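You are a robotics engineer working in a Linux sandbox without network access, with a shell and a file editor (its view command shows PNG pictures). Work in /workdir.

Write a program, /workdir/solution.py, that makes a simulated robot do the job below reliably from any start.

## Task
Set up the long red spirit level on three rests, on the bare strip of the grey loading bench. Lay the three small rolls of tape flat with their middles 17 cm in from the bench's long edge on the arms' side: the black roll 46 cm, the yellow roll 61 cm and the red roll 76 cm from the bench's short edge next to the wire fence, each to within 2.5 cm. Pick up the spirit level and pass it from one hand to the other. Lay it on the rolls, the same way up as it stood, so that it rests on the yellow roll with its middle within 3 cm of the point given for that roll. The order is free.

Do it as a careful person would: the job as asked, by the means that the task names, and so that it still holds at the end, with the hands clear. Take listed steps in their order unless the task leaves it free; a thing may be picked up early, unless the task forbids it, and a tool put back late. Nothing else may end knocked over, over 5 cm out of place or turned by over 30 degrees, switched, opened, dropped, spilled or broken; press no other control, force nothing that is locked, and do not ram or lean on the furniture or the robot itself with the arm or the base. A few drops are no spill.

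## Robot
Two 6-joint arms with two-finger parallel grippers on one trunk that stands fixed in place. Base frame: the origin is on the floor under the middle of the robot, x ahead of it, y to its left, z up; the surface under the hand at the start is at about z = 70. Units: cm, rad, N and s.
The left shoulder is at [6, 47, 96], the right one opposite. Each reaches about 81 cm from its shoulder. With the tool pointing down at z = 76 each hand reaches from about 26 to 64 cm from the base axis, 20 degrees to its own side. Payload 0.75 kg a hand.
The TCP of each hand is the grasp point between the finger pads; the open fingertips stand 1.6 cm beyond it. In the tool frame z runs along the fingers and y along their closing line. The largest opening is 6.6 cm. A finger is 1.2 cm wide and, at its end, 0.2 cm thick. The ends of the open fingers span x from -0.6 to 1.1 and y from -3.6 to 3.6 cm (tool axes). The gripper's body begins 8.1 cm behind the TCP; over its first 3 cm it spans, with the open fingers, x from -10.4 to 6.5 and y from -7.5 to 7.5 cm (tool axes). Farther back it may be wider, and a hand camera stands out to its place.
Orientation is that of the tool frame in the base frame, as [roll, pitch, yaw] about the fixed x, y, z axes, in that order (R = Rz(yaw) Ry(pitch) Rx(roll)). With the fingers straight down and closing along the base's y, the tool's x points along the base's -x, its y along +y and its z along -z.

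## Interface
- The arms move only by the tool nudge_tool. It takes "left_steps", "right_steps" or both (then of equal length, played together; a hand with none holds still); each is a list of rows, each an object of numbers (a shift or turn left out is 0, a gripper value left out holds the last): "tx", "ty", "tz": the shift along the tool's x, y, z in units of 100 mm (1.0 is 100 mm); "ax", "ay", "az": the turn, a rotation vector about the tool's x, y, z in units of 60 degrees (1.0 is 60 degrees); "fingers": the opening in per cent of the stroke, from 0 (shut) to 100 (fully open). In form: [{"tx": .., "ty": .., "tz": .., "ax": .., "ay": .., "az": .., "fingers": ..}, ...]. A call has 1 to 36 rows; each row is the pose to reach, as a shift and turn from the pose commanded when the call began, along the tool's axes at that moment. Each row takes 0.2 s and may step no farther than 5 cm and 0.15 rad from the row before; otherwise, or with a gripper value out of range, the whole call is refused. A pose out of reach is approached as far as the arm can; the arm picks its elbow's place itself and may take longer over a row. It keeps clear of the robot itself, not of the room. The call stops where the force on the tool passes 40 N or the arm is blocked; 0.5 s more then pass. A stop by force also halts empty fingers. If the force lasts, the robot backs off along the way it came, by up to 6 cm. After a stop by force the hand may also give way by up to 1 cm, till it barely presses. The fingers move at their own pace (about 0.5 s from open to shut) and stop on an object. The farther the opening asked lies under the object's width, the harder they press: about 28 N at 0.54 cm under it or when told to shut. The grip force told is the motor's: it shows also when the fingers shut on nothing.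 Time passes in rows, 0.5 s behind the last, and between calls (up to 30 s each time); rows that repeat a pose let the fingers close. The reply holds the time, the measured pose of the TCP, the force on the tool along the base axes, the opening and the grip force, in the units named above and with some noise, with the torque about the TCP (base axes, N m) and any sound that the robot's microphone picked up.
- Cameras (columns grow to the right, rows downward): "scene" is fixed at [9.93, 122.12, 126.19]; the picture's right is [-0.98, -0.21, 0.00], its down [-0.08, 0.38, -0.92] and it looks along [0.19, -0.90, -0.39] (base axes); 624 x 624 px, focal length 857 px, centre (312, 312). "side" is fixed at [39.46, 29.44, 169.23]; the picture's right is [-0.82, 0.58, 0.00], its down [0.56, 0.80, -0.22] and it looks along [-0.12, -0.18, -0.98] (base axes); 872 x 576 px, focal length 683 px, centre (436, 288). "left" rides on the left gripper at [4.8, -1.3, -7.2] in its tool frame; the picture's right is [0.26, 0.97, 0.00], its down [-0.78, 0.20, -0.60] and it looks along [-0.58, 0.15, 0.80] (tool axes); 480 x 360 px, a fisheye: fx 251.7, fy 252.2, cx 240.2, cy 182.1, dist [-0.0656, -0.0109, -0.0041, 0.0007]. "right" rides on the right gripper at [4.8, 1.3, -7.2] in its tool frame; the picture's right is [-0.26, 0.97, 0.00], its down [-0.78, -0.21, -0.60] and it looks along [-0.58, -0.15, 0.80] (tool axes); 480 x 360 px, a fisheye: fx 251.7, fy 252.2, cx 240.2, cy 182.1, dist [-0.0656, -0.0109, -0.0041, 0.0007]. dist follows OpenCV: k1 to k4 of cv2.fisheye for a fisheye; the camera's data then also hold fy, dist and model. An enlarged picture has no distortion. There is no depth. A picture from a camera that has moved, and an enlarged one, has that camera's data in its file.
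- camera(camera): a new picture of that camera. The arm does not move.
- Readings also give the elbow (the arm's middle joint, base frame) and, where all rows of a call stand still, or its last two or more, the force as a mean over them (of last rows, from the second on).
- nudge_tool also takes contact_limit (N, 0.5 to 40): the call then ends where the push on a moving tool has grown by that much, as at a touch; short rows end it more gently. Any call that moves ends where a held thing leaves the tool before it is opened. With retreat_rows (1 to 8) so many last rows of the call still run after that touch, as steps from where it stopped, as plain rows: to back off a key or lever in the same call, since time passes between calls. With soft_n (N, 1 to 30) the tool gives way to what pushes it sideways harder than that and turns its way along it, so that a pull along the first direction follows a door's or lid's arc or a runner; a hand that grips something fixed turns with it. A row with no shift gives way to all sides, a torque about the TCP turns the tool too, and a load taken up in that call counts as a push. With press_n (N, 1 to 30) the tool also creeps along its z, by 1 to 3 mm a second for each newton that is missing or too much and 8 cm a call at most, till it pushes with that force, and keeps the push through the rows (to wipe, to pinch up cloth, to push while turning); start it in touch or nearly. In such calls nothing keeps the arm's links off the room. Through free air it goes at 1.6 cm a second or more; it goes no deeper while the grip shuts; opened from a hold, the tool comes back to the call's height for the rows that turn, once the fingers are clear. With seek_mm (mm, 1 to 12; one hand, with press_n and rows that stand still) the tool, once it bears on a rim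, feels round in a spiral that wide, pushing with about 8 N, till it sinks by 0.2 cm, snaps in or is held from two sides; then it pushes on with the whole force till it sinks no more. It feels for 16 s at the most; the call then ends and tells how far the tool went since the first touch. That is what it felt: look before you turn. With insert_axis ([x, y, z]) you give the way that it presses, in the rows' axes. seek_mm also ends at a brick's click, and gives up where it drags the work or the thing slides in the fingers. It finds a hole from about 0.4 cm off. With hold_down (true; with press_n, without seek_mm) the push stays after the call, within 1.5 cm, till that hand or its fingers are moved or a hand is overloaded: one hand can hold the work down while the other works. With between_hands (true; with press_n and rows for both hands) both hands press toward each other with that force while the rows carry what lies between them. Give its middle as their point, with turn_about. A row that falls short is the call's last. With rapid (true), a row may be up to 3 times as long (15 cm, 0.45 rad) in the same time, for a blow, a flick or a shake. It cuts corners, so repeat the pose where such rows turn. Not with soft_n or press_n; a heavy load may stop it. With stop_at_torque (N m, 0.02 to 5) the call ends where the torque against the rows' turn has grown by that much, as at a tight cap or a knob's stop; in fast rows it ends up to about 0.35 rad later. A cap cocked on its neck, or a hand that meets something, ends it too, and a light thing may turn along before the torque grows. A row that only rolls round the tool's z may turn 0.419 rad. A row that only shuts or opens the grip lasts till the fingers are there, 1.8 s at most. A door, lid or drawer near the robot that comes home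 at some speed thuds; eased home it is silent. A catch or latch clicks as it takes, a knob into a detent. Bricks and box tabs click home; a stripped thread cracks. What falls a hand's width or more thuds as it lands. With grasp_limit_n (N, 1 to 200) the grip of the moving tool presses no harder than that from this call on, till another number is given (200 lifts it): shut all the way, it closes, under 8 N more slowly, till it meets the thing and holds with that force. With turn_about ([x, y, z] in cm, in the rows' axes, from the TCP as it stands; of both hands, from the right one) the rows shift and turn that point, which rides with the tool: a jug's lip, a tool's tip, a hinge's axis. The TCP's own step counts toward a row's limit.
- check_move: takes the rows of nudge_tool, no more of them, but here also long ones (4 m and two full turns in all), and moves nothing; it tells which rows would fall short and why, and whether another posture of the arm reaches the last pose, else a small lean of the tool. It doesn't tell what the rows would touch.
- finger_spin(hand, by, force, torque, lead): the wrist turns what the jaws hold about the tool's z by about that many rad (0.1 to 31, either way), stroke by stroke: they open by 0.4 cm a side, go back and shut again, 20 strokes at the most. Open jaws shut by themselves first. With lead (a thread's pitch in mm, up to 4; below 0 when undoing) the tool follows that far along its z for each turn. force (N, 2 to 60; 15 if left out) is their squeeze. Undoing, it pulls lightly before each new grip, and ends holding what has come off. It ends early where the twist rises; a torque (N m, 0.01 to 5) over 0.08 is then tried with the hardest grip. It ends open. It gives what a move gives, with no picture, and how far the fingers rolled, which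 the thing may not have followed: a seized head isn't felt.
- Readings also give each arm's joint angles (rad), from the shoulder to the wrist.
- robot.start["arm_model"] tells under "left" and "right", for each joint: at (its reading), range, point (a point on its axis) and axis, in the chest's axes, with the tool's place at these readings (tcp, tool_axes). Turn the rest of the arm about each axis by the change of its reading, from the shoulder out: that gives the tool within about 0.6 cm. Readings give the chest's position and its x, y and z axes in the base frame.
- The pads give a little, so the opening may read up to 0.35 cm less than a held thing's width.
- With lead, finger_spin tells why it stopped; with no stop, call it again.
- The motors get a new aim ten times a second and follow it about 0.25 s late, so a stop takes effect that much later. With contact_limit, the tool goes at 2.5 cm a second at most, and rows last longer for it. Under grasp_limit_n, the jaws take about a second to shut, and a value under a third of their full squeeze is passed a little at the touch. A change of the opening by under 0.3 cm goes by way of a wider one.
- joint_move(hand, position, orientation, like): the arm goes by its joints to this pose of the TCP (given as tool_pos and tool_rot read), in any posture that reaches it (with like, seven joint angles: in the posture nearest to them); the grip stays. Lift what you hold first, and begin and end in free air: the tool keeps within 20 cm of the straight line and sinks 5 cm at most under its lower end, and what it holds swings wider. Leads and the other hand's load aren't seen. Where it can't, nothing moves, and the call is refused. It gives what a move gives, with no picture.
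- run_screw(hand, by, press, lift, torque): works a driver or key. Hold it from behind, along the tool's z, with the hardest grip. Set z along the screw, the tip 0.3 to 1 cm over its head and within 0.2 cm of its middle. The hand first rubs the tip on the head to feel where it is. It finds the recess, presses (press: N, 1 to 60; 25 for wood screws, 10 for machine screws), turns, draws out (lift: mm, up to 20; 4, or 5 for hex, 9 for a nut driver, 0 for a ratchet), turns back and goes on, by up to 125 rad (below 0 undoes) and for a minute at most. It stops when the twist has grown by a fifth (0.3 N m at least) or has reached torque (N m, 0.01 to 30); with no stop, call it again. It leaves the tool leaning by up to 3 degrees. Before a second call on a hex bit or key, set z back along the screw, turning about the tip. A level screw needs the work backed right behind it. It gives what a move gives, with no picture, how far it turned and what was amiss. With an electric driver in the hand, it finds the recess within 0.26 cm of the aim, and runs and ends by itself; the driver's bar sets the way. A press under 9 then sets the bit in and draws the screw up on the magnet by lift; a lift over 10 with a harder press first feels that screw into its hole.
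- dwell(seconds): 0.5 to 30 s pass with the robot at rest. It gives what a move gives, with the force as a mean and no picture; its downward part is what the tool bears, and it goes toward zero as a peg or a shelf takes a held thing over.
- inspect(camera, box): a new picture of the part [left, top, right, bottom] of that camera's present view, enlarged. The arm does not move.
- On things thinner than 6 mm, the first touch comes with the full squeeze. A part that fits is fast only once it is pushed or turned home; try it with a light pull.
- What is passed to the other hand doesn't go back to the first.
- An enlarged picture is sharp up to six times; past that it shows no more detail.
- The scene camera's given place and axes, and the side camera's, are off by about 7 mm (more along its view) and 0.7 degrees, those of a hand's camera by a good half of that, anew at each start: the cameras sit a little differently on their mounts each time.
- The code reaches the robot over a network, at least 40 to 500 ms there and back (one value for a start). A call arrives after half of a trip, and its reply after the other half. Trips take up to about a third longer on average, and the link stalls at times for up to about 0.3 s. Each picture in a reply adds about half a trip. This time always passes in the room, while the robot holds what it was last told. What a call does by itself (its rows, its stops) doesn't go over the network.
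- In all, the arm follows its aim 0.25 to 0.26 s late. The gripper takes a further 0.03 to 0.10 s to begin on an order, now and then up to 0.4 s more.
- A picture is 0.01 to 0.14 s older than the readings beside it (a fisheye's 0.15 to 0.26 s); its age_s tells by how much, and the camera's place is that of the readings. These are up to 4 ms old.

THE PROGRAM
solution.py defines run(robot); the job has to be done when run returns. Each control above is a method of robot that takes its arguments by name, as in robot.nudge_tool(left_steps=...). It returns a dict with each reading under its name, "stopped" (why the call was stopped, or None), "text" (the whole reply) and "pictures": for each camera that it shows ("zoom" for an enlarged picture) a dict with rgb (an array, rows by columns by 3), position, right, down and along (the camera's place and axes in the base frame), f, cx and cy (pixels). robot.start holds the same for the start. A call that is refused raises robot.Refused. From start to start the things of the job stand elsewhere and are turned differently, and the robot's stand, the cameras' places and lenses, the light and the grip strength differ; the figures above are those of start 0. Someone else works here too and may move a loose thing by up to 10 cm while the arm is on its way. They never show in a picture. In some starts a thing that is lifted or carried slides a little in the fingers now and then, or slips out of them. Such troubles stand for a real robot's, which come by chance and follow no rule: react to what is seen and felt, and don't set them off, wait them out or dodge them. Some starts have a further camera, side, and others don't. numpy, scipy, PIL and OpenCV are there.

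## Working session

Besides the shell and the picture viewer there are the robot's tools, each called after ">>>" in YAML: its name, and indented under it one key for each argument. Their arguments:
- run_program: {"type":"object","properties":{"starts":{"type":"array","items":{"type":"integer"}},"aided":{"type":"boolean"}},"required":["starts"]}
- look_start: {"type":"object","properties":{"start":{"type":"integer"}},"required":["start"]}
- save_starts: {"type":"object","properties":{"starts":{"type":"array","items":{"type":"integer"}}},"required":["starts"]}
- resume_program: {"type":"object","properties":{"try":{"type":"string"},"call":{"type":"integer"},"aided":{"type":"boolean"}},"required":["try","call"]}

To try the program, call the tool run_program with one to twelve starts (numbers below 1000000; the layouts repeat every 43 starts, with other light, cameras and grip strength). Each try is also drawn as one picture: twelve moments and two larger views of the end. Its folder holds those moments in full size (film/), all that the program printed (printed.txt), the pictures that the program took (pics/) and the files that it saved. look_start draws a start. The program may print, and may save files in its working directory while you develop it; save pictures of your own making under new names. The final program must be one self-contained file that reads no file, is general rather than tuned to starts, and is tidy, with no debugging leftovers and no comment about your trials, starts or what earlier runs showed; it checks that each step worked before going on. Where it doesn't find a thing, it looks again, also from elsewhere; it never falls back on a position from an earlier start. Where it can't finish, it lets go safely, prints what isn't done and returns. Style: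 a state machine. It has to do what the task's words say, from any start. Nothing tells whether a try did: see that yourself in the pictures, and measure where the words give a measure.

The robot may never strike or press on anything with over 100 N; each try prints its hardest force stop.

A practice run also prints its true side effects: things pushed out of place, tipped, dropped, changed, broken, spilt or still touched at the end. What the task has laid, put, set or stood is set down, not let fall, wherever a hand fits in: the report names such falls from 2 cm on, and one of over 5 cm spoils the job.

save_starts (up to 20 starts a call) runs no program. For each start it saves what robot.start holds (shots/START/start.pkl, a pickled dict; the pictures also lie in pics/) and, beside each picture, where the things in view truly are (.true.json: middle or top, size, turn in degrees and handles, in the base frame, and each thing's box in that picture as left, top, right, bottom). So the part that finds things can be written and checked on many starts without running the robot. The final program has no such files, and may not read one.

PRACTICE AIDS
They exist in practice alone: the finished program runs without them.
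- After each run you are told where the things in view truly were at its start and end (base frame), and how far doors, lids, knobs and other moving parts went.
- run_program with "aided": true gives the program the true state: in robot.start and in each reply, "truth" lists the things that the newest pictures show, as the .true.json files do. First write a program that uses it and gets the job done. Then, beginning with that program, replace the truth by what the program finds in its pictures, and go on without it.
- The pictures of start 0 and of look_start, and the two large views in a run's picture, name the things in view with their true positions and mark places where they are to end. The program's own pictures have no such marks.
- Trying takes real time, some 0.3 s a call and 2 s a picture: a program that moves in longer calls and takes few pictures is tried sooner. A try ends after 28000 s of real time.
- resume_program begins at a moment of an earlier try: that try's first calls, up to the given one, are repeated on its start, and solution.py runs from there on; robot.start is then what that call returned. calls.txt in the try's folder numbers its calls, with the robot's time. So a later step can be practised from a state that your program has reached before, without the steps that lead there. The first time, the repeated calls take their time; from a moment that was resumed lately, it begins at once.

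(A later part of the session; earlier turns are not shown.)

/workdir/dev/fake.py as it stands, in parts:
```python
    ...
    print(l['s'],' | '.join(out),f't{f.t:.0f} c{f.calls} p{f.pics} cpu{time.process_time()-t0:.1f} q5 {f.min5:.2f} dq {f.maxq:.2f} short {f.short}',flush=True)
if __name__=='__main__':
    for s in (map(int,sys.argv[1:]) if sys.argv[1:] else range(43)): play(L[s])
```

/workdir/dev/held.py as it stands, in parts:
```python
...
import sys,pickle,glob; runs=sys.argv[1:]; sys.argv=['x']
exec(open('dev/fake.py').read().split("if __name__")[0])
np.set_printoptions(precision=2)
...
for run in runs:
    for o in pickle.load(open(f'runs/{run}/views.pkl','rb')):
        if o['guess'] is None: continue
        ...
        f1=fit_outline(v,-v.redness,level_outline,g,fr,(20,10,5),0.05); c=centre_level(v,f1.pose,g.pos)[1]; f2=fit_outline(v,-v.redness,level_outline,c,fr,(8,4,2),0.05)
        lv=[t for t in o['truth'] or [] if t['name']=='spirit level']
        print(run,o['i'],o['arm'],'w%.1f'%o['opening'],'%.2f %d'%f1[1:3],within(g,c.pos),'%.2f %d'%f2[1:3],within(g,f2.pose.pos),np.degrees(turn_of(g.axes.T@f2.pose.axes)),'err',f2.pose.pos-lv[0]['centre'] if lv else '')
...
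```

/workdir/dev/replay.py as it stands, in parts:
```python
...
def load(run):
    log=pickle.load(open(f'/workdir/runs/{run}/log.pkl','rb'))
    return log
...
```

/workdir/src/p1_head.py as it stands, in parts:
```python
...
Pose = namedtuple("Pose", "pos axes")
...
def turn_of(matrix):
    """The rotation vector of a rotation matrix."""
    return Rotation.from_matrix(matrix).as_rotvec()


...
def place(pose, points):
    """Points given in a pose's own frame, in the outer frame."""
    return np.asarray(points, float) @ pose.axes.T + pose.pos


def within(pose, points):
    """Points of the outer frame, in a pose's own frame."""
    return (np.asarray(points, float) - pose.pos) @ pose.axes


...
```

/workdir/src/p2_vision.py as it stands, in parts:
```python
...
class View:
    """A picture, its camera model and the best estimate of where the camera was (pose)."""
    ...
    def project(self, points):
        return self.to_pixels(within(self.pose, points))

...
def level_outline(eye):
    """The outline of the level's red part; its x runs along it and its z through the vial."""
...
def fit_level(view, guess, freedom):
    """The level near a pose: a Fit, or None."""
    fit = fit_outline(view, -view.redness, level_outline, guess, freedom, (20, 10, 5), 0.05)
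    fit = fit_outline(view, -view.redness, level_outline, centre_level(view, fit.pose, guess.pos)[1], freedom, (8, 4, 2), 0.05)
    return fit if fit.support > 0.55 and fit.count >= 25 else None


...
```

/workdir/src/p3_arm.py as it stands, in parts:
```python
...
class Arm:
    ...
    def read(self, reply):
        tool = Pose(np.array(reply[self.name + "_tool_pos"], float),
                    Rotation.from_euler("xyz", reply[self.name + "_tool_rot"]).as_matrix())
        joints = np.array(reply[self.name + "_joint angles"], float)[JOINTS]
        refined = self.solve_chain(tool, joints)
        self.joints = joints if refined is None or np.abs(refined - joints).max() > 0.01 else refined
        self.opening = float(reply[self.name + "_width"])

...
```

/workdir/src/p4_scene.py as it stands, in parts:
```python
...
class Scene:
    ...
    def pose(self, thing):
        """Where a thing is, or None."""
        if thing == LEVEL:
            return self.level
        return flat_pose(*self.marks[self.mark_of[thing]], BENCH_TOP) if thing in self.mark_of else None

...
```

View /workdir/my/held.png

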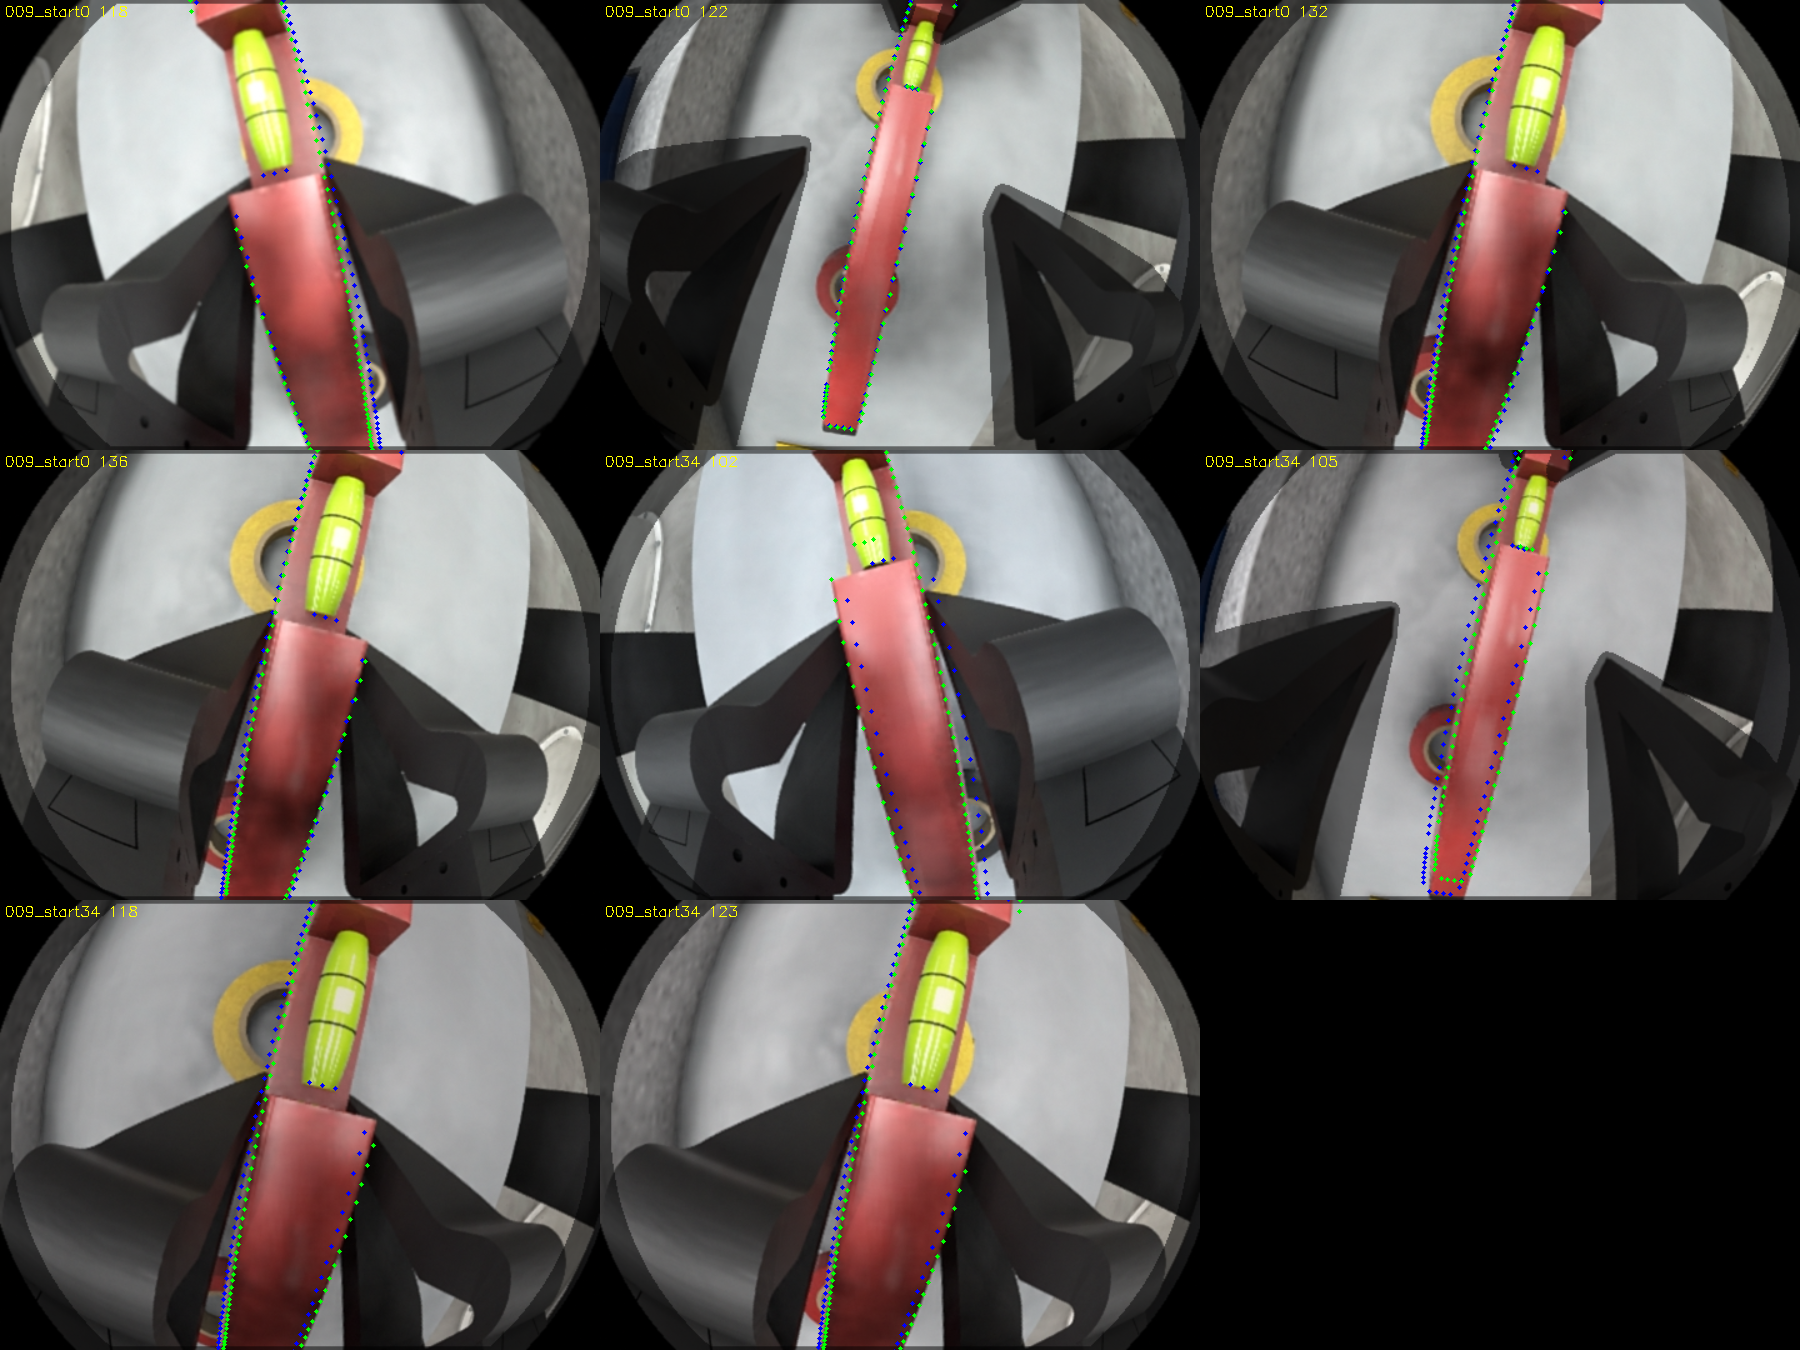

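```bash
cd /workdir && cat > /tmp/t.py <<'E'
import sys,pickle,glob; sys.argv=['x']
exec(open('dev/fake.py').read().split("if __name__")[0])
np.set_printoptions(precision=2)
T=[]
for run,i in(('009_start34',105),('009_start0',122)):
    o=[o for o in pickle.load(open(f'runs/{run}/views.pkl','rb')) if o['i']==i][0]
    rgb=cv2.imdecode(o['pic']['rgb'],1)
    v=View({**o['pic'],'rgb':rgb}); v.pose=Pose(*o['pose']); v.free=np.unpackbits(o['free'])[:v.free.size].reshape(v.free.shape).astype(np.float32)
    g=Pose(*o['guess']); lv=[t for t in o['truth'] if t['name']=='spirit level'][0]
    for fr in ([1.0,0.4,0.7,0,0.1,0.03],[1.0,0.5,0.4,0.02,0.03,0.03],[1.0,0.5,0.2,0.04,0.02,0.03]):
        f=fit_level(v,g,fr); print(run,fr,f and (f.support,f.count,within(g,f.pose.pos),np.degrees(turn_of(g.axes.T@f.pose.axes)),f.pose.pos-lv['centre'],within(f.pose,v.pose.pos)))
    f=f or f0; f0=f
    for im in (rgb,np.repeat(np.clip(128+250*v.redness,0,255).astype(np.uint8)[...,None],3,2)):
        im=cv2.resize(im[:,170:310],None,fx=3,fy=3,interpolation=cv2.INTER_CUBIC)
        for q in v.project(place(f.pose,level_outline(within(f.pose,v.pose.pos))[0])): cv2.circle(im,tuple(int(x) for x in (q+0.5-[170,0])*3),2,(0,0,255),-1)
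        for q in f.pixels: cv2.circle(im,tuple(int(x) for x in (q+0.5-[170,0])*3),2,(0,255,0),-1)
        T.append(im)
cv2.imwrite('my/held.png',np.hstack(T)[...,::-1])
E
python /tmp/t.py
```

```text
009_start34 [1.0, 0.4, 0.7, 0, 0.1, 0.03] (np.float64(0.5652173913043478), 39, array([-0.3 ,  0.36, -0.25]), array([0.  , 2.73, 0.86]), array([ 0.03, -0.91, -0.31]), array([ 5.59, -1.94, 15.97]))
009_start34 [1.0, 0.5, 0.4, 0.02, 0.03, 0.03] (np.float64(0.7246376811594203), 50, array([-0.16,  0.36,  0.14]), array([2.23, 2.47, 0.78]), array([ 0.04, -0.77,  0.08]), array([ 5.54, -1.33, 15.61]))
009_start34 [1.0, 0.5, 0.2, 0.04, 0.02, 0.03] (np.float64(0.7246376811594203), 50, array([-0.15,  0.36,  0.11]), array([2.35, 2.08, 0.75]), array([ 0.04, -0.75,  0.04]), array([ 5.64, -1.3 , 15.6 ]))
009_start0 [1.0, 0.4, 0.7, 0, 0.1, 0.03] (np.float64(0.8088235294117647), 55, array([-0.04,  0.04, -0.25]), array([-0.  , -1.3 , -0.01]), array([ 1.  ,  0.18, -0.26]), array([ 7.11, -1.33, 16.52]))
009_start0 [1.0, 0.5, 0.4, 0.02, 0.03, 0.03] (np.float64(0.8955223880597015), 60, array([ 0.03, -0.03,  0.46]), array([1.04, 1.  , 0.13]), array([1.07, 0.26, 0.45]), array([ 6.38, -0.99, 16.1 ]))
009_start0 [1.0, 0.5, 0.2, 0.04, 0.02, 0.03] (np.float64(0.8867924528301887), 47, array([ 0.01, -0.  ,  0.21]), array([ 0.45,  0.17, -0.04]), array([1.04, 0.23, 0.2 ]), array([ 6.64, -1.17, 16.24]))
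```

View /workdir/my/held.png

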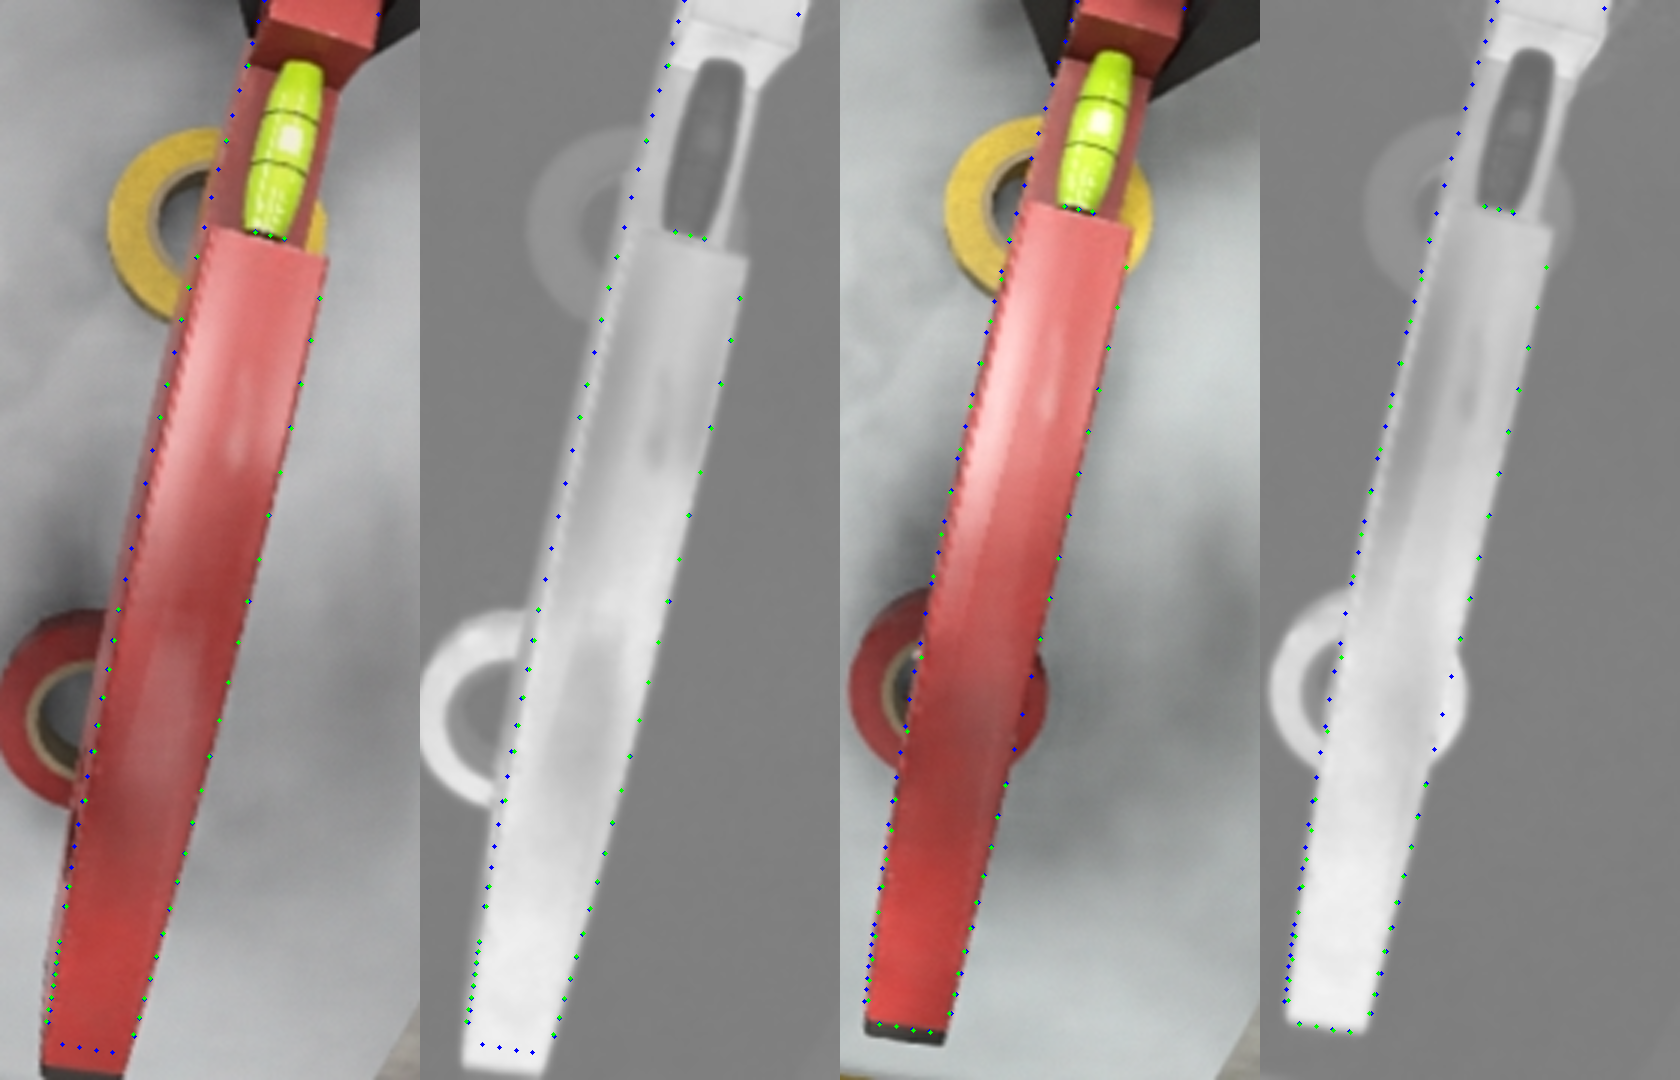

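```bash
cd /workdir && ls . dev runs src && cat src/p1_head.py src/p2_vision.py
```

```text
.:
dev
my
pics
runs
sheet.py
shots
solution.py
src
src_v0
src_v1
start0
summ.py

dev:
an1.py
an2.py
an3.py
an4.py
base.py
build.sh
cov.py
cov2.py
e1.py
e2.py
e3.py
e4.py
fake.py
fing.py
held.py
kin.py
lag.py
lay.py
layouts.json
ov.py
ov2.py
pics.py
piv.py
pnp.py
rec.py
replay.py
sol_007.py
sol_009.py
t.py
trace.py
tv.py
vis0.py

runs:
004_start2
005_start2
005_start3
005_start8
006_start20
006_start4
007_start2
007_start3
008_start3
009_start0
009_start25
009_start3
009_start34

src:
p1_head.py
p2_vision.py
p3_arm.py
p4_scene.py
p5_plan.py
p6_job.py
"""Lay three rolls of tape in a row on the bench, pass the spirit level from hand to hand and rest it on them.

Units are cm and rad, in the robot's base frame. The hand cameras find the things and the bench's
edges, and the same pictures calibrate the arms' joint offsets. The job itself is a state machine (Job).
"""
import enum
import itertools
import math
from collections import namedtuple

import cv2
import numpy as np
from scipy.spatial.transform import Rotation

# The task's measures: from the bench's edge on the arms' side, and from its edge at the fence (to the right).
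GOAL_INSET = 17.0
GOAL_ALONG = {"black": 46.0, "yellow": 61.0, "red": 76.0}
ROLLS, LEVEL = tuple(GOAL_ALONG), "level"

# Sizes of the things.
BENCH_TOP, BENCH_LENGTH, STRIP_DEPTH = 70.0, 122.0, 30.0
TRAY_TOP, CELLS_INSET, CELLS_TOP = 80.0, 34.5, 95.5
PLATE_FRONT, PLATE_TOP = 16.5, 83.0
ROLL_RADIUS, ROLL_HOLE, ROLL_HEIGHT = 3.1, 1.7, 1.9
LEVEL_HALF = np.array([22.5, 1.1, 2.6])
LEVEL_RED, LEVEL_NOTCH = 21.65, 2.35

# The gripper. Finger points are (x, distance out from the pad, z) in the tool frame.
FULL_OPENING, TIP, WRIST = 6.6, 1.6, -20.0
HAND_BOXES = (([-3.0, -7.5, -11.0], [3.0, 7.5, -8.1]),  # the fingers' rail
              ([-11.5, -2.6, -15.0], [-3.0, 2.6, -8.8]),  # the bracket on its front
              ([3.0, -2.6, -9.5], [6.8, 2.6, -7.6]),  # the camera
              ([3.5, -2.6, -7.6], [5.8, 2.6, -6.2]),  # its lens
              ([-3.5, -3.5, -23.0], [3.5, 3.5, -11.0]))  # the wrist
FINGER_HULL = np.array([[x, y, z] for z, xs, ys in ((TIP, (-0.3, 0.85), (0.0, 0.3)), (-3.5, (-2.3, 2.4), (0.2, 2.4)),
                                                    (-8.0, (-3.0, 3.0), (0.3, 2.6))) for x in xs for y in ys])
FINGER_EDGES = (([-0.17, 0.0, TIP], [0.8, 0.0, TIP], [0.0, -1.0, 0.3]),
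                ([-0.17, 0.0, TIP], [-1.04, 0.23, -0.9], [-1.0, -1.0, 0.0]),
                ([0.8, 0.22, TIP], [1.31, 1.29, -0.9], [1.0, 1.0, 0.5]))

UP = np.array([0.0, 0.0, 1.0])
Pose = namedtuple("Pose", "pos axes")


# ---------------------------------------------------------------- geometry

def turn(vector):
    """The rotation matrix of a rotation vector."""
    return cv2.Rodrigues(np.asarray(vector, float))[0]


def turn_of(matrix):
    """The rotation vector of a rotation matrix."""
    return Rotation.from_matrix(matrix).as_rotvec()


def compose(outer, inner):
    return Pose(outer.pos + outer.axes @ inner.pos, outer.axes @ inner.axes)


def inverse(pose):
    return Pose(-pose.axes.T @ pose.pos, pose.axes.T)


def place(pose, points):
    """Points given in a pose's own frame, in the outer frame."""
    return np.asarray(points, float) @ pose.axes.T + pose.pos


def within(pose, points):
    """Points of the outer frame, in a pose's own frame."""
    return (np.asarray(points, float) - pose.pos) @ pose.axes


def shifted(pose, shift):
    return Pose(pose.pos + shift, pose.axes)


def backed(tool, distance):
    return shifted(tool, -distance * tool.axes[:, 2])


def blend(first, second, part):
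    return Pose(first.pos + part * (second.pos - first.pos),
                first.axes @ turn(part * turn_of(first.axes.T @ second.axes)))


def flat_pose(x, y, z, yaw=0.0):
    return Pose(np.array([x, y, z], float), turn(yaw * UP))


def yaw_of(pose):
    return math.atan2(pose.axes[1, 0], pose.axes[0, 0])


def tipped(pose, angle):
    """A pose turned about its own x."""
    return Pose(pose.pos, pose.axes @ turn([angle, 0.0, 0.0]))


def tip_of(pose):
    """How far a pose is turned about its own x, to the nearest quarter turn."""
    return round(math.atan2(pose.axes[2, 1], pose.axes[2, 2]) / (math.pi / 2)) * math.pi / 2


def effort(first, second):
    """The length of the way between two poses, with a turn counted like a shift."""
    return max(np.linalg.norm(second.pos - first.pos), 30.0 * np.linalg.norm(turn_of(first.axes.T @ second.axes)))


def tool_axes(heading, lean):
    """Fingers down, leaning forward toward a heading; the hand camera looks that way."""
    return turn(heading * UP) @ turn([0.0, -lean, 0.0]) @ np.diag([-1.0, 1.0, -1.0])


def unit(vectors):
    return vectors / np.maximum(np.linalg.norm(vectors, axis=-1, keepdims=True), 1e-9)


def apart(first, second):
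    """Distance in the horizontal plane."""
    return float(np.hypot(first[0] - second[0], first[1] - second[1]))


def ramp(values, low, high):
    return np.clip((values - low) / (high - low), 0.0, 1.0)


def box_points(low, high, step):
    """A grid of points that fills a box."""
    lines = [np.linspace(a, b, max(2, round((b - a) / step) + 1)) for a, b in zip(low, high)]
    return np.array(list(itertools.product(*lines)))


def finger_points(points, opening, side):
    return (np.asarray(points, float) + [0.0, opening / 2, 0.0]) * [1.0, side, 1.0]


# ---------------------------------------------------------------- pictures

Fit = namedtuple("Fit", "pose support count pixels")
ROLL_SUPPORT = {"black": 0.68, "yellow": 0.62, "red": 0.5}


def sample(image, pixels):
    pixels = np.asarray(pixels, np.float32)
    grid = pixels if pixels.ndim == 3 else pixels[None]
    values = cv2.remap(image, grid[..., 0], grid[..., 1], cv2.INTER_LINEAR)
    return values if pixels.ndim == 3 else values[0]


def flat_grid(xs, ys, z):
    return np.stack(np.broadcast_arrays(xs[:, None], ys[None, :], z), axis=-1)


class View:
    """A picture, its camera model and the best estimate of where the camera was (pose)."""

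    def __init__(self, picture):
        left, _, right = np.linalg.svd(np.column_stack([picture["right"], picture["down"], picture["along"]]))
        self.read = self.pose = Pose(np.array(picture["position"], float), left @ right)
        self.focal = np.array([picture["f"], picture.get("fy", picture["f"])], float)
        self.centre = np.array([picture["cx"], picture["cy"]], float) - 0.5
        self.fisheye = np.array(picture["dist"], float) if picture.get("model") == "fisheye" else None
        rgb = cv2.GaussianBlur(np.asarray(picture["rgb"], np.float32), (0, 0), 0.7)
        rows, columns = np.indices(rgb.shape[:2])
        self.free = np.zeros(rgb.shape[:2], np.float32)
        self.free[3:-3, 3:-3] = 1.0
        if self.fisheye is not None:
            self.free[np.hypot(columns - self.centre[0], rows - self.centre[1]) > 0.92 * self.focal[0]] = 0.0
        self.tone = rgb / self.bench_colour(rgb)
        red, green, blue = np.moveaxis(self.tone, 2, 0)
        self.pale = self.tone.min(axis=2)
        self.redness = (red - green) / (red + green + 0.1)
        self.yellowness = (np.minimum(red, green) - blue) / (np.minimum(red, green) + blue + 0.1)

    def bench_colour(self, rgb):
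        """The colour of the bench, which is the palest large area at its height in front of the robot."""
        pixels = self.project(flat_grid(np.arange(25.0, 60.0), np.arange(-50.0, 50.0), BENCH_TOP)).reshape(-1, 2)
        colours = sample(rgb, pixels)[sample(self.free, pixels) > 0.99]
        if len(colours) < 30:
            colours = rgb[self.free > 0]
        low, high = np.percentile(colours.min(axis=1), [65, 90])
        chosen = colours[(colours.min(axis=1) >= low) & (colours.min(axis=1) <= high)]
        return np.maximum(np.median(chosen, axis=0), 1.0)

    def to_pixels(self, local):
        """Pixels of points given in the camera's own frame."""
        radius = np.maximum(np.hypot(local[..., 0], local[..., 1]), 1e-9)
        angle = np.minimum(np.arctan2(radius, local[..., 2]), 1.45)
        if self.fisheye is None:
            spread = np.tan(angle)
        else:
            spread = angle * np.polyval(np.r_[self.fisheye[::-1], 1.0], angle ** 2)
        return local[..., :2] * (spread / radius)[..., None] * self.focal + self.centre

    def project(self, points):
        return self.to_pixels(within(self.pose, points))

    def rays(self, pixels):
        """Unit rays of pixels, in the camera's own frame."""
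        offset = (pixels - self.centre) / self.focal
        spread = np.linalg.norm(offset, axis=-1)
        angle = np.arctan(spread)
        if self.fisheye is not None:
            for _ in range(12):
                angle = spread / np.polyval(np.r_[self.fisheye[::-1], 1.0], angle ** 2)
        return np.column_stack([unit(offset) * np.sin(angle)[:, None], np.cos(angle)])

    def hide(self, corners, margin):
        """Takes the picture of a convex body out of the area that is searched."""
        points = np.vstack([np.linspace(a, b, 8) for a, b in itertools.combinations(corners, 2)])
        hull = cv2.convexHull(self.project(points).astype(np.int32))
        cv2.fillConvexPoly(self.free, hull, 0.0)
        cv2.polylines(self.free, [hull], True, 0.0, 2 * margin)

    def sees(self, points):
        return sample(self.free, self.project(points)) > 0.99


def straight_edge(start, end, outward, step):
    """Points of an outline, with the direction along it and the one out of the thing."""
    start, end = np.asarray(start, float), np.asarray(end, float)
    count = max(2, round(float(np.linalg.norm(end - start)) / step))
    points = start + (end - start) * ((np.arange(count) + 0.5) / count)[:, None]
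    return np.stack(np.broadcast_arrays(points, unit(end - start), np.asarray(outward, float)))


def match_edges(view, image, outline, reach, least):
    """Looks across an outline for the steepest outward rise. Gives pixels, normals, and masks: seen, matched."""
    points, along, outward = outline
    pixels = view.project(points)
    normals = unit(view.project(points + 0.02 * along) - pixels)[:, ::-1] * [1.0, -1.0]
    normals *= np.sign(np.sum((view.project(points + 0.02 * outward) - pixels) * normals, axis=1))[:, None]
    offsets = np.arange(-reach - 1.5, reach + 1.6, 0.5)
    track = pixels[:, None] + offsets[None, :, None] * normals[:, None]
    profile, free = sample(image, track), sample(view.free, track) > 0.99
    rise = (profile[:, 4:] - profile[:, :-4]) * (free[:, 4:] & free[:, :-4])
    best, index = np.clip(rise.argmax(axis=1), 1, rise.shape[1] - 2), np.arange(len(points))
    before, peak, after = rise[index, best - 1], rise[index, best], rise[index, best + 1]
    offset = offsets[2:-2][best] + 0.25 * (after - before) / np.maximum(2 * peak - before - after, 1e-6)
    middle = len(offsets) // 2
    seen = free[:, middle - 3:middle + 4].all(axis=1)
    matched = seen & (peak > least) & (np.minimum(before, after) > 0) & (peak >= np.maximum(before, after))
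    return pixels + np.where(matched, offset, 0.0)[:, None] * normals, normals, seen, matched


def fit_outline(view, image, outline_of, start, freedom, reaches, least):
    """Moves a thing until its outline lies on the edges in the picture.

    outline_of gives the outline in the thing's frame for an eye in that frame; freedom holds how far it may
    shift along, and turn about, its own axes. Support is the share of the visible outline that found an edge.
    """
    freedom = np.asarray(freedom, float)
    change = np.zeros(6)

    def moved(values):
        return compose(start, Pose((values * freedom)[:3], turn((values * freedom)[3:])))

    for reach in reaches:
        pose = moved(change)
        local = outline_of(within(pose, view.pose.pos))
        outline = place(pose, local[0]), local[1] @ pose.axes.T, local[2] @ pose.axes.T
        pixels, normals, seen, matched = match_edges(view, image, outline, reach, least)
        if matched.sum() < 5:
            return Fit(start, 0.0, 0, pixels[matched])
        points, pixels, normals = local[0][matched], pixels[matched], normals[matched]

        def misses(values):
            return np.sum((view.project(place(moved(values), points)) - pixels) * normals, axis=1)

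        for _ in range(4):
            miss = misses(change)
            slopes = np.column_stack([(misses(change + 1e-3 * step) - miss) / 1e-3 for step in np.eye(6)])
            weighted = slopes / (1 + (miss / max(0.6, reach / 3)) ** 2)[:, None]
            change -= np.linalg.solve(weighted.T @ slopes + np.eye(6), weighted.T @ miss + change)
    close = np.abs(misses(change)) < 1.2
    return Fit(moved(change), close.sum() / seen.sum(), int(close.sum()), pixels[close])


def find_fingers(view, tool, opening):
    """Where the fingertips show the tool to be, as a shift along its own axes; None where they don't show."""
    outline = np.concatenate([straight_edge(finger_points(a, opening, side), finger_points(b, opening, side),
                                            np.multiply(out, [1.0, side, 1.0]), 0.2)[:, 1:-1]
                              for side in (-1, 1) for a, b, out in FINGER_EDGES], axis=1)
    fit = fit_outline(view, view.tone[..., 1].copy(), lambda eye: outline, tool, [0.5, 0.5, 0.5, 0, 0, 0],
                      (24, 14, 7, 3, 2), 0.1)
    return within(tool, fit.pose.pos) if fit.support > 0.7 else None


def roll_outline(eye):
    angles = np.arange(48) * 2 * math.pi / 48
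    outward = np.column_stack([np.cos(angles), np.sin(angles), 0 * angles])
    points = ROLL_RADIUS * outward
    points[outward @ eye < ROLL_RADIUS, 2] = ROLL_HEIGHT
    return np.stack([points, np.cross(UP, outward), outward])


def ring_mean(values, free, inner, outer, step):
    """The mean of a map over a ring round each of its cells, and the share of that ring which is in view."""
    span = np.arange(-math.ceil(outer / step), math.ceil(outer / step) + 1) * step
    radius = np.hypot(span[:, None], span[None, :])
    kernel = ((radius >= inner) & (radius <= outer)).astype(np.float32)
    share = cv2.filter2D(free, -1, kernel / kernel.sum(), borderType=cv2.BORDER_CONSTANT)
    total = cv2.filter2D(values * free, -1, kernel / kernel.sum(), borderType=cv2.BORDER_CONSTANT)
    return total / np.maximum(share, 0.05), share


def find_roll(view, colour, area):
    """The roll of a colour, lying flat within (x, x, y, y): a Fit with the middle of its underside, or None."""
    step = 0.2
    xs, ys = np.arange(area[0] - 5, area[1] + 5, step), np.arange(area[2] - 5, area[3] + 5, step)
    pixels = view.project(flat_grid(xs, ys, BENCH_TOP + ROLL_HEIGHT))
    free = (sample(view.free, pixels) > 0.99).astype(np.float32)
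    if colour == "black":
        tone = sample(view.tone, pixels)
        tape = ramp(-tone.max(axis=2), -0.75, -0.55) * ramp(-np.ptp(tone, axis=2), -0.2, -0.1)
        core = ramp(tone[..., 0] - tone[..., 2], 0.04, 0.16) * ramp(-sample(view.redness, pixels), -0.25, -0.15)
        unlike = 1 - ring_mean(core, free, ROLL_HOLE, ROLL_HOLE + 0.35, step)[0]
    else:
        tape = (ramp(sample(view.redness, pixels), 0.15, 0.28) if colour == "red" else
                ramp(sample(view.yellowness, pixels), 0.15, 0.3) * ramp(sample(view.tone, pixels)[..., 0], 0.4, 0.7))
        unlike = ring_mean(tape, free, 0.0, ROLL_HOLE - 0.3, step)[0]
    body, share = ring_mean(tape, free, ROLL_HOLE + 0.55, ROLL_RADIUS - 0.15, step)
    around = ring_mean(tape, free, ROLL_RADIUS + 0.4, ROLL_RADIUS + 1.2, step)[0]
    score = (body - 0.8 * unlike - 0.6 * around) * ramp(share, 0.25, 0.6)
    for _ in range(3):
        row, column = np.unravel_index(score.argmax(), score.shape)
        if score[row, column] < 0.15:
            break
        guess = flat_pose(xs[row], ys[column], BENCH_TOP)
        size = view.focal[0] / np.linalg.norm(guess.pos - view.pose.pos)
        fit = fit_outline(view, view.pale, roll_outline, guess, [1, 1, 1, 0, 0, 0], (max(3.0, 0.7 * size), 3, 2), 0.06)
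        if fit.support > ROLL_SUPPORT[colour] and fit.count >= 16 and np.linalg.norm(fit.pose.pos - guess.pos) < 3.0:
            return fit
        score[np.hypot(xs[:, None] - xs[row], ys[None, :] - ys[column]) < 2.0] = 0.0
    return None


def level_outline(eye):
    """The outline of the level's red part; its x runs along it and its z through the vial."""
    edges, step = [], min(0.8, 0.05 * float(np.linalg.norm(eye)))
    facing = {(axis, sign): sign * eye[axis] > LEVEL_HALF[axis] for axis in (1, 2) for sign in (-1, 1)}
    for side, top, end in itertools.product((-1, 1), repeat=3):
        corner = LEVEL_HALF * [0, side, top]
        if facing[1, side] != facing[2, top]:
            near = LEVEL_NOTCH + 0.5 if top > 0 else 0.0
            edges.append(straight_edge(corner + [end * near, 0, 0], corner + [end * (LEVEL_RED - 0.5), 0, 0],
                                       [0, side, top], step))
    for (axis, sign), end in itertools.product([key for key in facing if facing[key]], (-1, 1)):
        middle = np.array([end * LEVEL_RED, 0.0, 0.0]) + sign * LEVEL_HALF[axis] * np.eye(3)[axis]
        half = 0.8 * LEVEL_HALF[3 - axis] * np.eye(3)[3 - axis]
        edges.append(straight_edge(middle - half, middle + half, [end, 0, 0], 0.5))
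    if facing[2, 1] and abs(eye[0]) > LEVEL_NOTCH:
        rim = np.array([math.copysign(LEVEL_NOTCH, eye[0]), 0.0, LEVEL_HALF[2]])
        edges.append(straight_edge(rim - [0, 0.4, 0], rim + [0, 0.4, 0], [-rim[0], 0, 0], 0.3))
    return np.concatenate(edges, axis=1) if edges else np.zeros((3, 1, 3))


def centre_level(view, guess, near):
    """Slides the level along its axis to where its ends and its vial show, else to a point. Gives a score too."""
    step = 0.3
    run = np.arange(-110.0, 110.0, step)
    body, vial = (place(guess, run[:, None] * [1.0, 0.0, 0.0] + height * UP) for height in (2.1, 1.4))
    red = np.sign(sample(view.redness, view.project(body)) - 0.22) * view.sees(body)
    green = (sample(view.yellowness * (view.redness < 0.02), view.project(vial)) > 0.3) * view.sees(vial)
    reach = np.abs(np.arange(-90, 91)) * step
    score = (np.convolve(red, (reach > LEVEL_NOTCH) * np.sign(LEVEL_RED - reach), "same")
             + 5.0 * np.convolve(green, np.maximum(1.0 - (reach / 3.0) ** 2, 0.0), "same")
             - 0.6 * np.abs(run - within(guess, near)[0]))
    return score.max(), shifted(guess, run[score.argmax()] * guess.axes[:, 0])


def fit_level(view, guess, freedom):
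    """The level near a pose: a Fit, or None."""
    fit = fit_outline(view, -view.redness, level_outline, guess, freedom, (20, 10, 5), 0.05)
    fit = fit_outline(view, -view.redness, level_outline, centre_level(view, fit.pose, guess.pos)[1], freedom, (8, 4, 2), 0.05)
    return fit if fit.support > 0.55 and fit.count >= 25 else None


def find_level(view, area, near, base, lying):
    """The level on a surface at the height base, standing or else lying on a side: a Fit, or None."""
    step = 0.3
    height, width = 2 * LEVEL_HALF[[1, 2] if lying else [2, 1]]
    xs, ys = np.arange(area[0], area[1], step), np.arange(area[2], area[3], step)
    red = ((view.redness > 0.22) * view.free).astype(np.float32)
    solid = np.logical_and.reduce([sample(red, view.project(flat_grid(xs, ys, base + part * height))) > 0.5
                                   for part in (0.1, 0.5, 0.9)])
    cells = flat_grid(xs, ys, base)[solid][:, :2]
    if len(cells) * step ** 2 < 6 * width:
        return None
    bands = []
    for yaw in np.radians(np.arange(0.0, 180.0, 1.0)):
        across = cells @ [-math.sin(yaw), math.cos(yaw)]
        counts = np.convolve(np.bincount(((across - across.min()) / step).astype(int)), np.ones(round(width / step)))
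        bands.append((counts.max(), yaw, across.min() + (counts.argmax() + 1) * step - width / 2))
    _, yaw, across = max(bands)
    line = flat_pose(-across * math.sin(yaw), across * math.cos(yaw), base + height / 2, yaw)
    tips = (-math.pi / 2, math.pi / 2) if lying else (0.0,)
    _, guess = max((centre_level(view, tipped(line, tip), near) for tip in tips), key=lambda option: option[0])
    return fit_level(view, guess, [1.0, 0.03, 1.5, 0.0, 0.1, 0.002] if lying else [1.0, 1.5, 0.03, 0.0, 0.002, 0.1])


def find_bench_edge(view, edge, length, slack):
    """Pixels of one of the bench's edges, or None. The edge runs along the pose's x; the bench lies toward its y."""
    step = 0.25
    along, across = np.arange(1.0, length - 1.0, 0.5), np.arange(-slack - 1.0, slack + 1.0, step)
    pixels = view.project(place(edge, flat_grid(along, across, 0.0)))
    plain = (view.free * (view.redness < 0.1) * (view.yellowness < 0.2)).astype(np.float32)
    usable = cv2.erode((sample(plain, pixels) > 0.99).astype(np.uint8), np.ones((1, 7), np.uint8))[:, 2:-2]
    pale = sample(view.pale, pixels)
    rise = ramp(pale[:, 4:] - pale[:, :-4], 0.04, 0.25) * ramp(pale[:, 4:], 0.6, 0.8) * usable
    rows, columns = np.nonzero(rise)
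    if len(rows) < 20:
        return None
    lines = []
    for slope in np.arange(-1.0, 1.001, 0.025) * min(0.16, 0.02 * slack):
        offset = across[2:-2][columns] - slope * along[rows]
        votes = np.convolve(np.bincount(((offset - offset.min()) / step).astype(int), rise[rows, columns]), [1, 2, 1], "same")
        lines.append((votes.max(), slope, offset.min() + (votes.argmax() + 0.5) * step))
    _, slope, offset = max(lines)
    guess = compose(edge, flat_pose(0.0, offset, 0.0, math.atan(slope)))
    outline = straight_edge([1.0, 0, 0], [length - 1.0, 0, 0], [0, -1, 0], 1.0)
    points = place(guess, outline[0])
    keep = np.linalg.norm(points - view.pose.pos, axis=1) < 50.0
    for side in (-0.8, 0.8):
        keep &= sample(plain, view.project(points + side * guess.axes[:, 1])) > 0.99
    keep &= sample(view.pale, view.project(points + 0.8 * guess.axes[:, 1])) > 0.65
    if keep.sum() < 10:
        return None
    fit = fit_outline(view, -view.pale, lambda eye: outline[:, keep], guess, [0, 1.0, 0, 0, 0, 0.05], (4, 2), 0.05)
    return fit.pixels if fit.support > 0.5 and fit.count >= 10 else None
```

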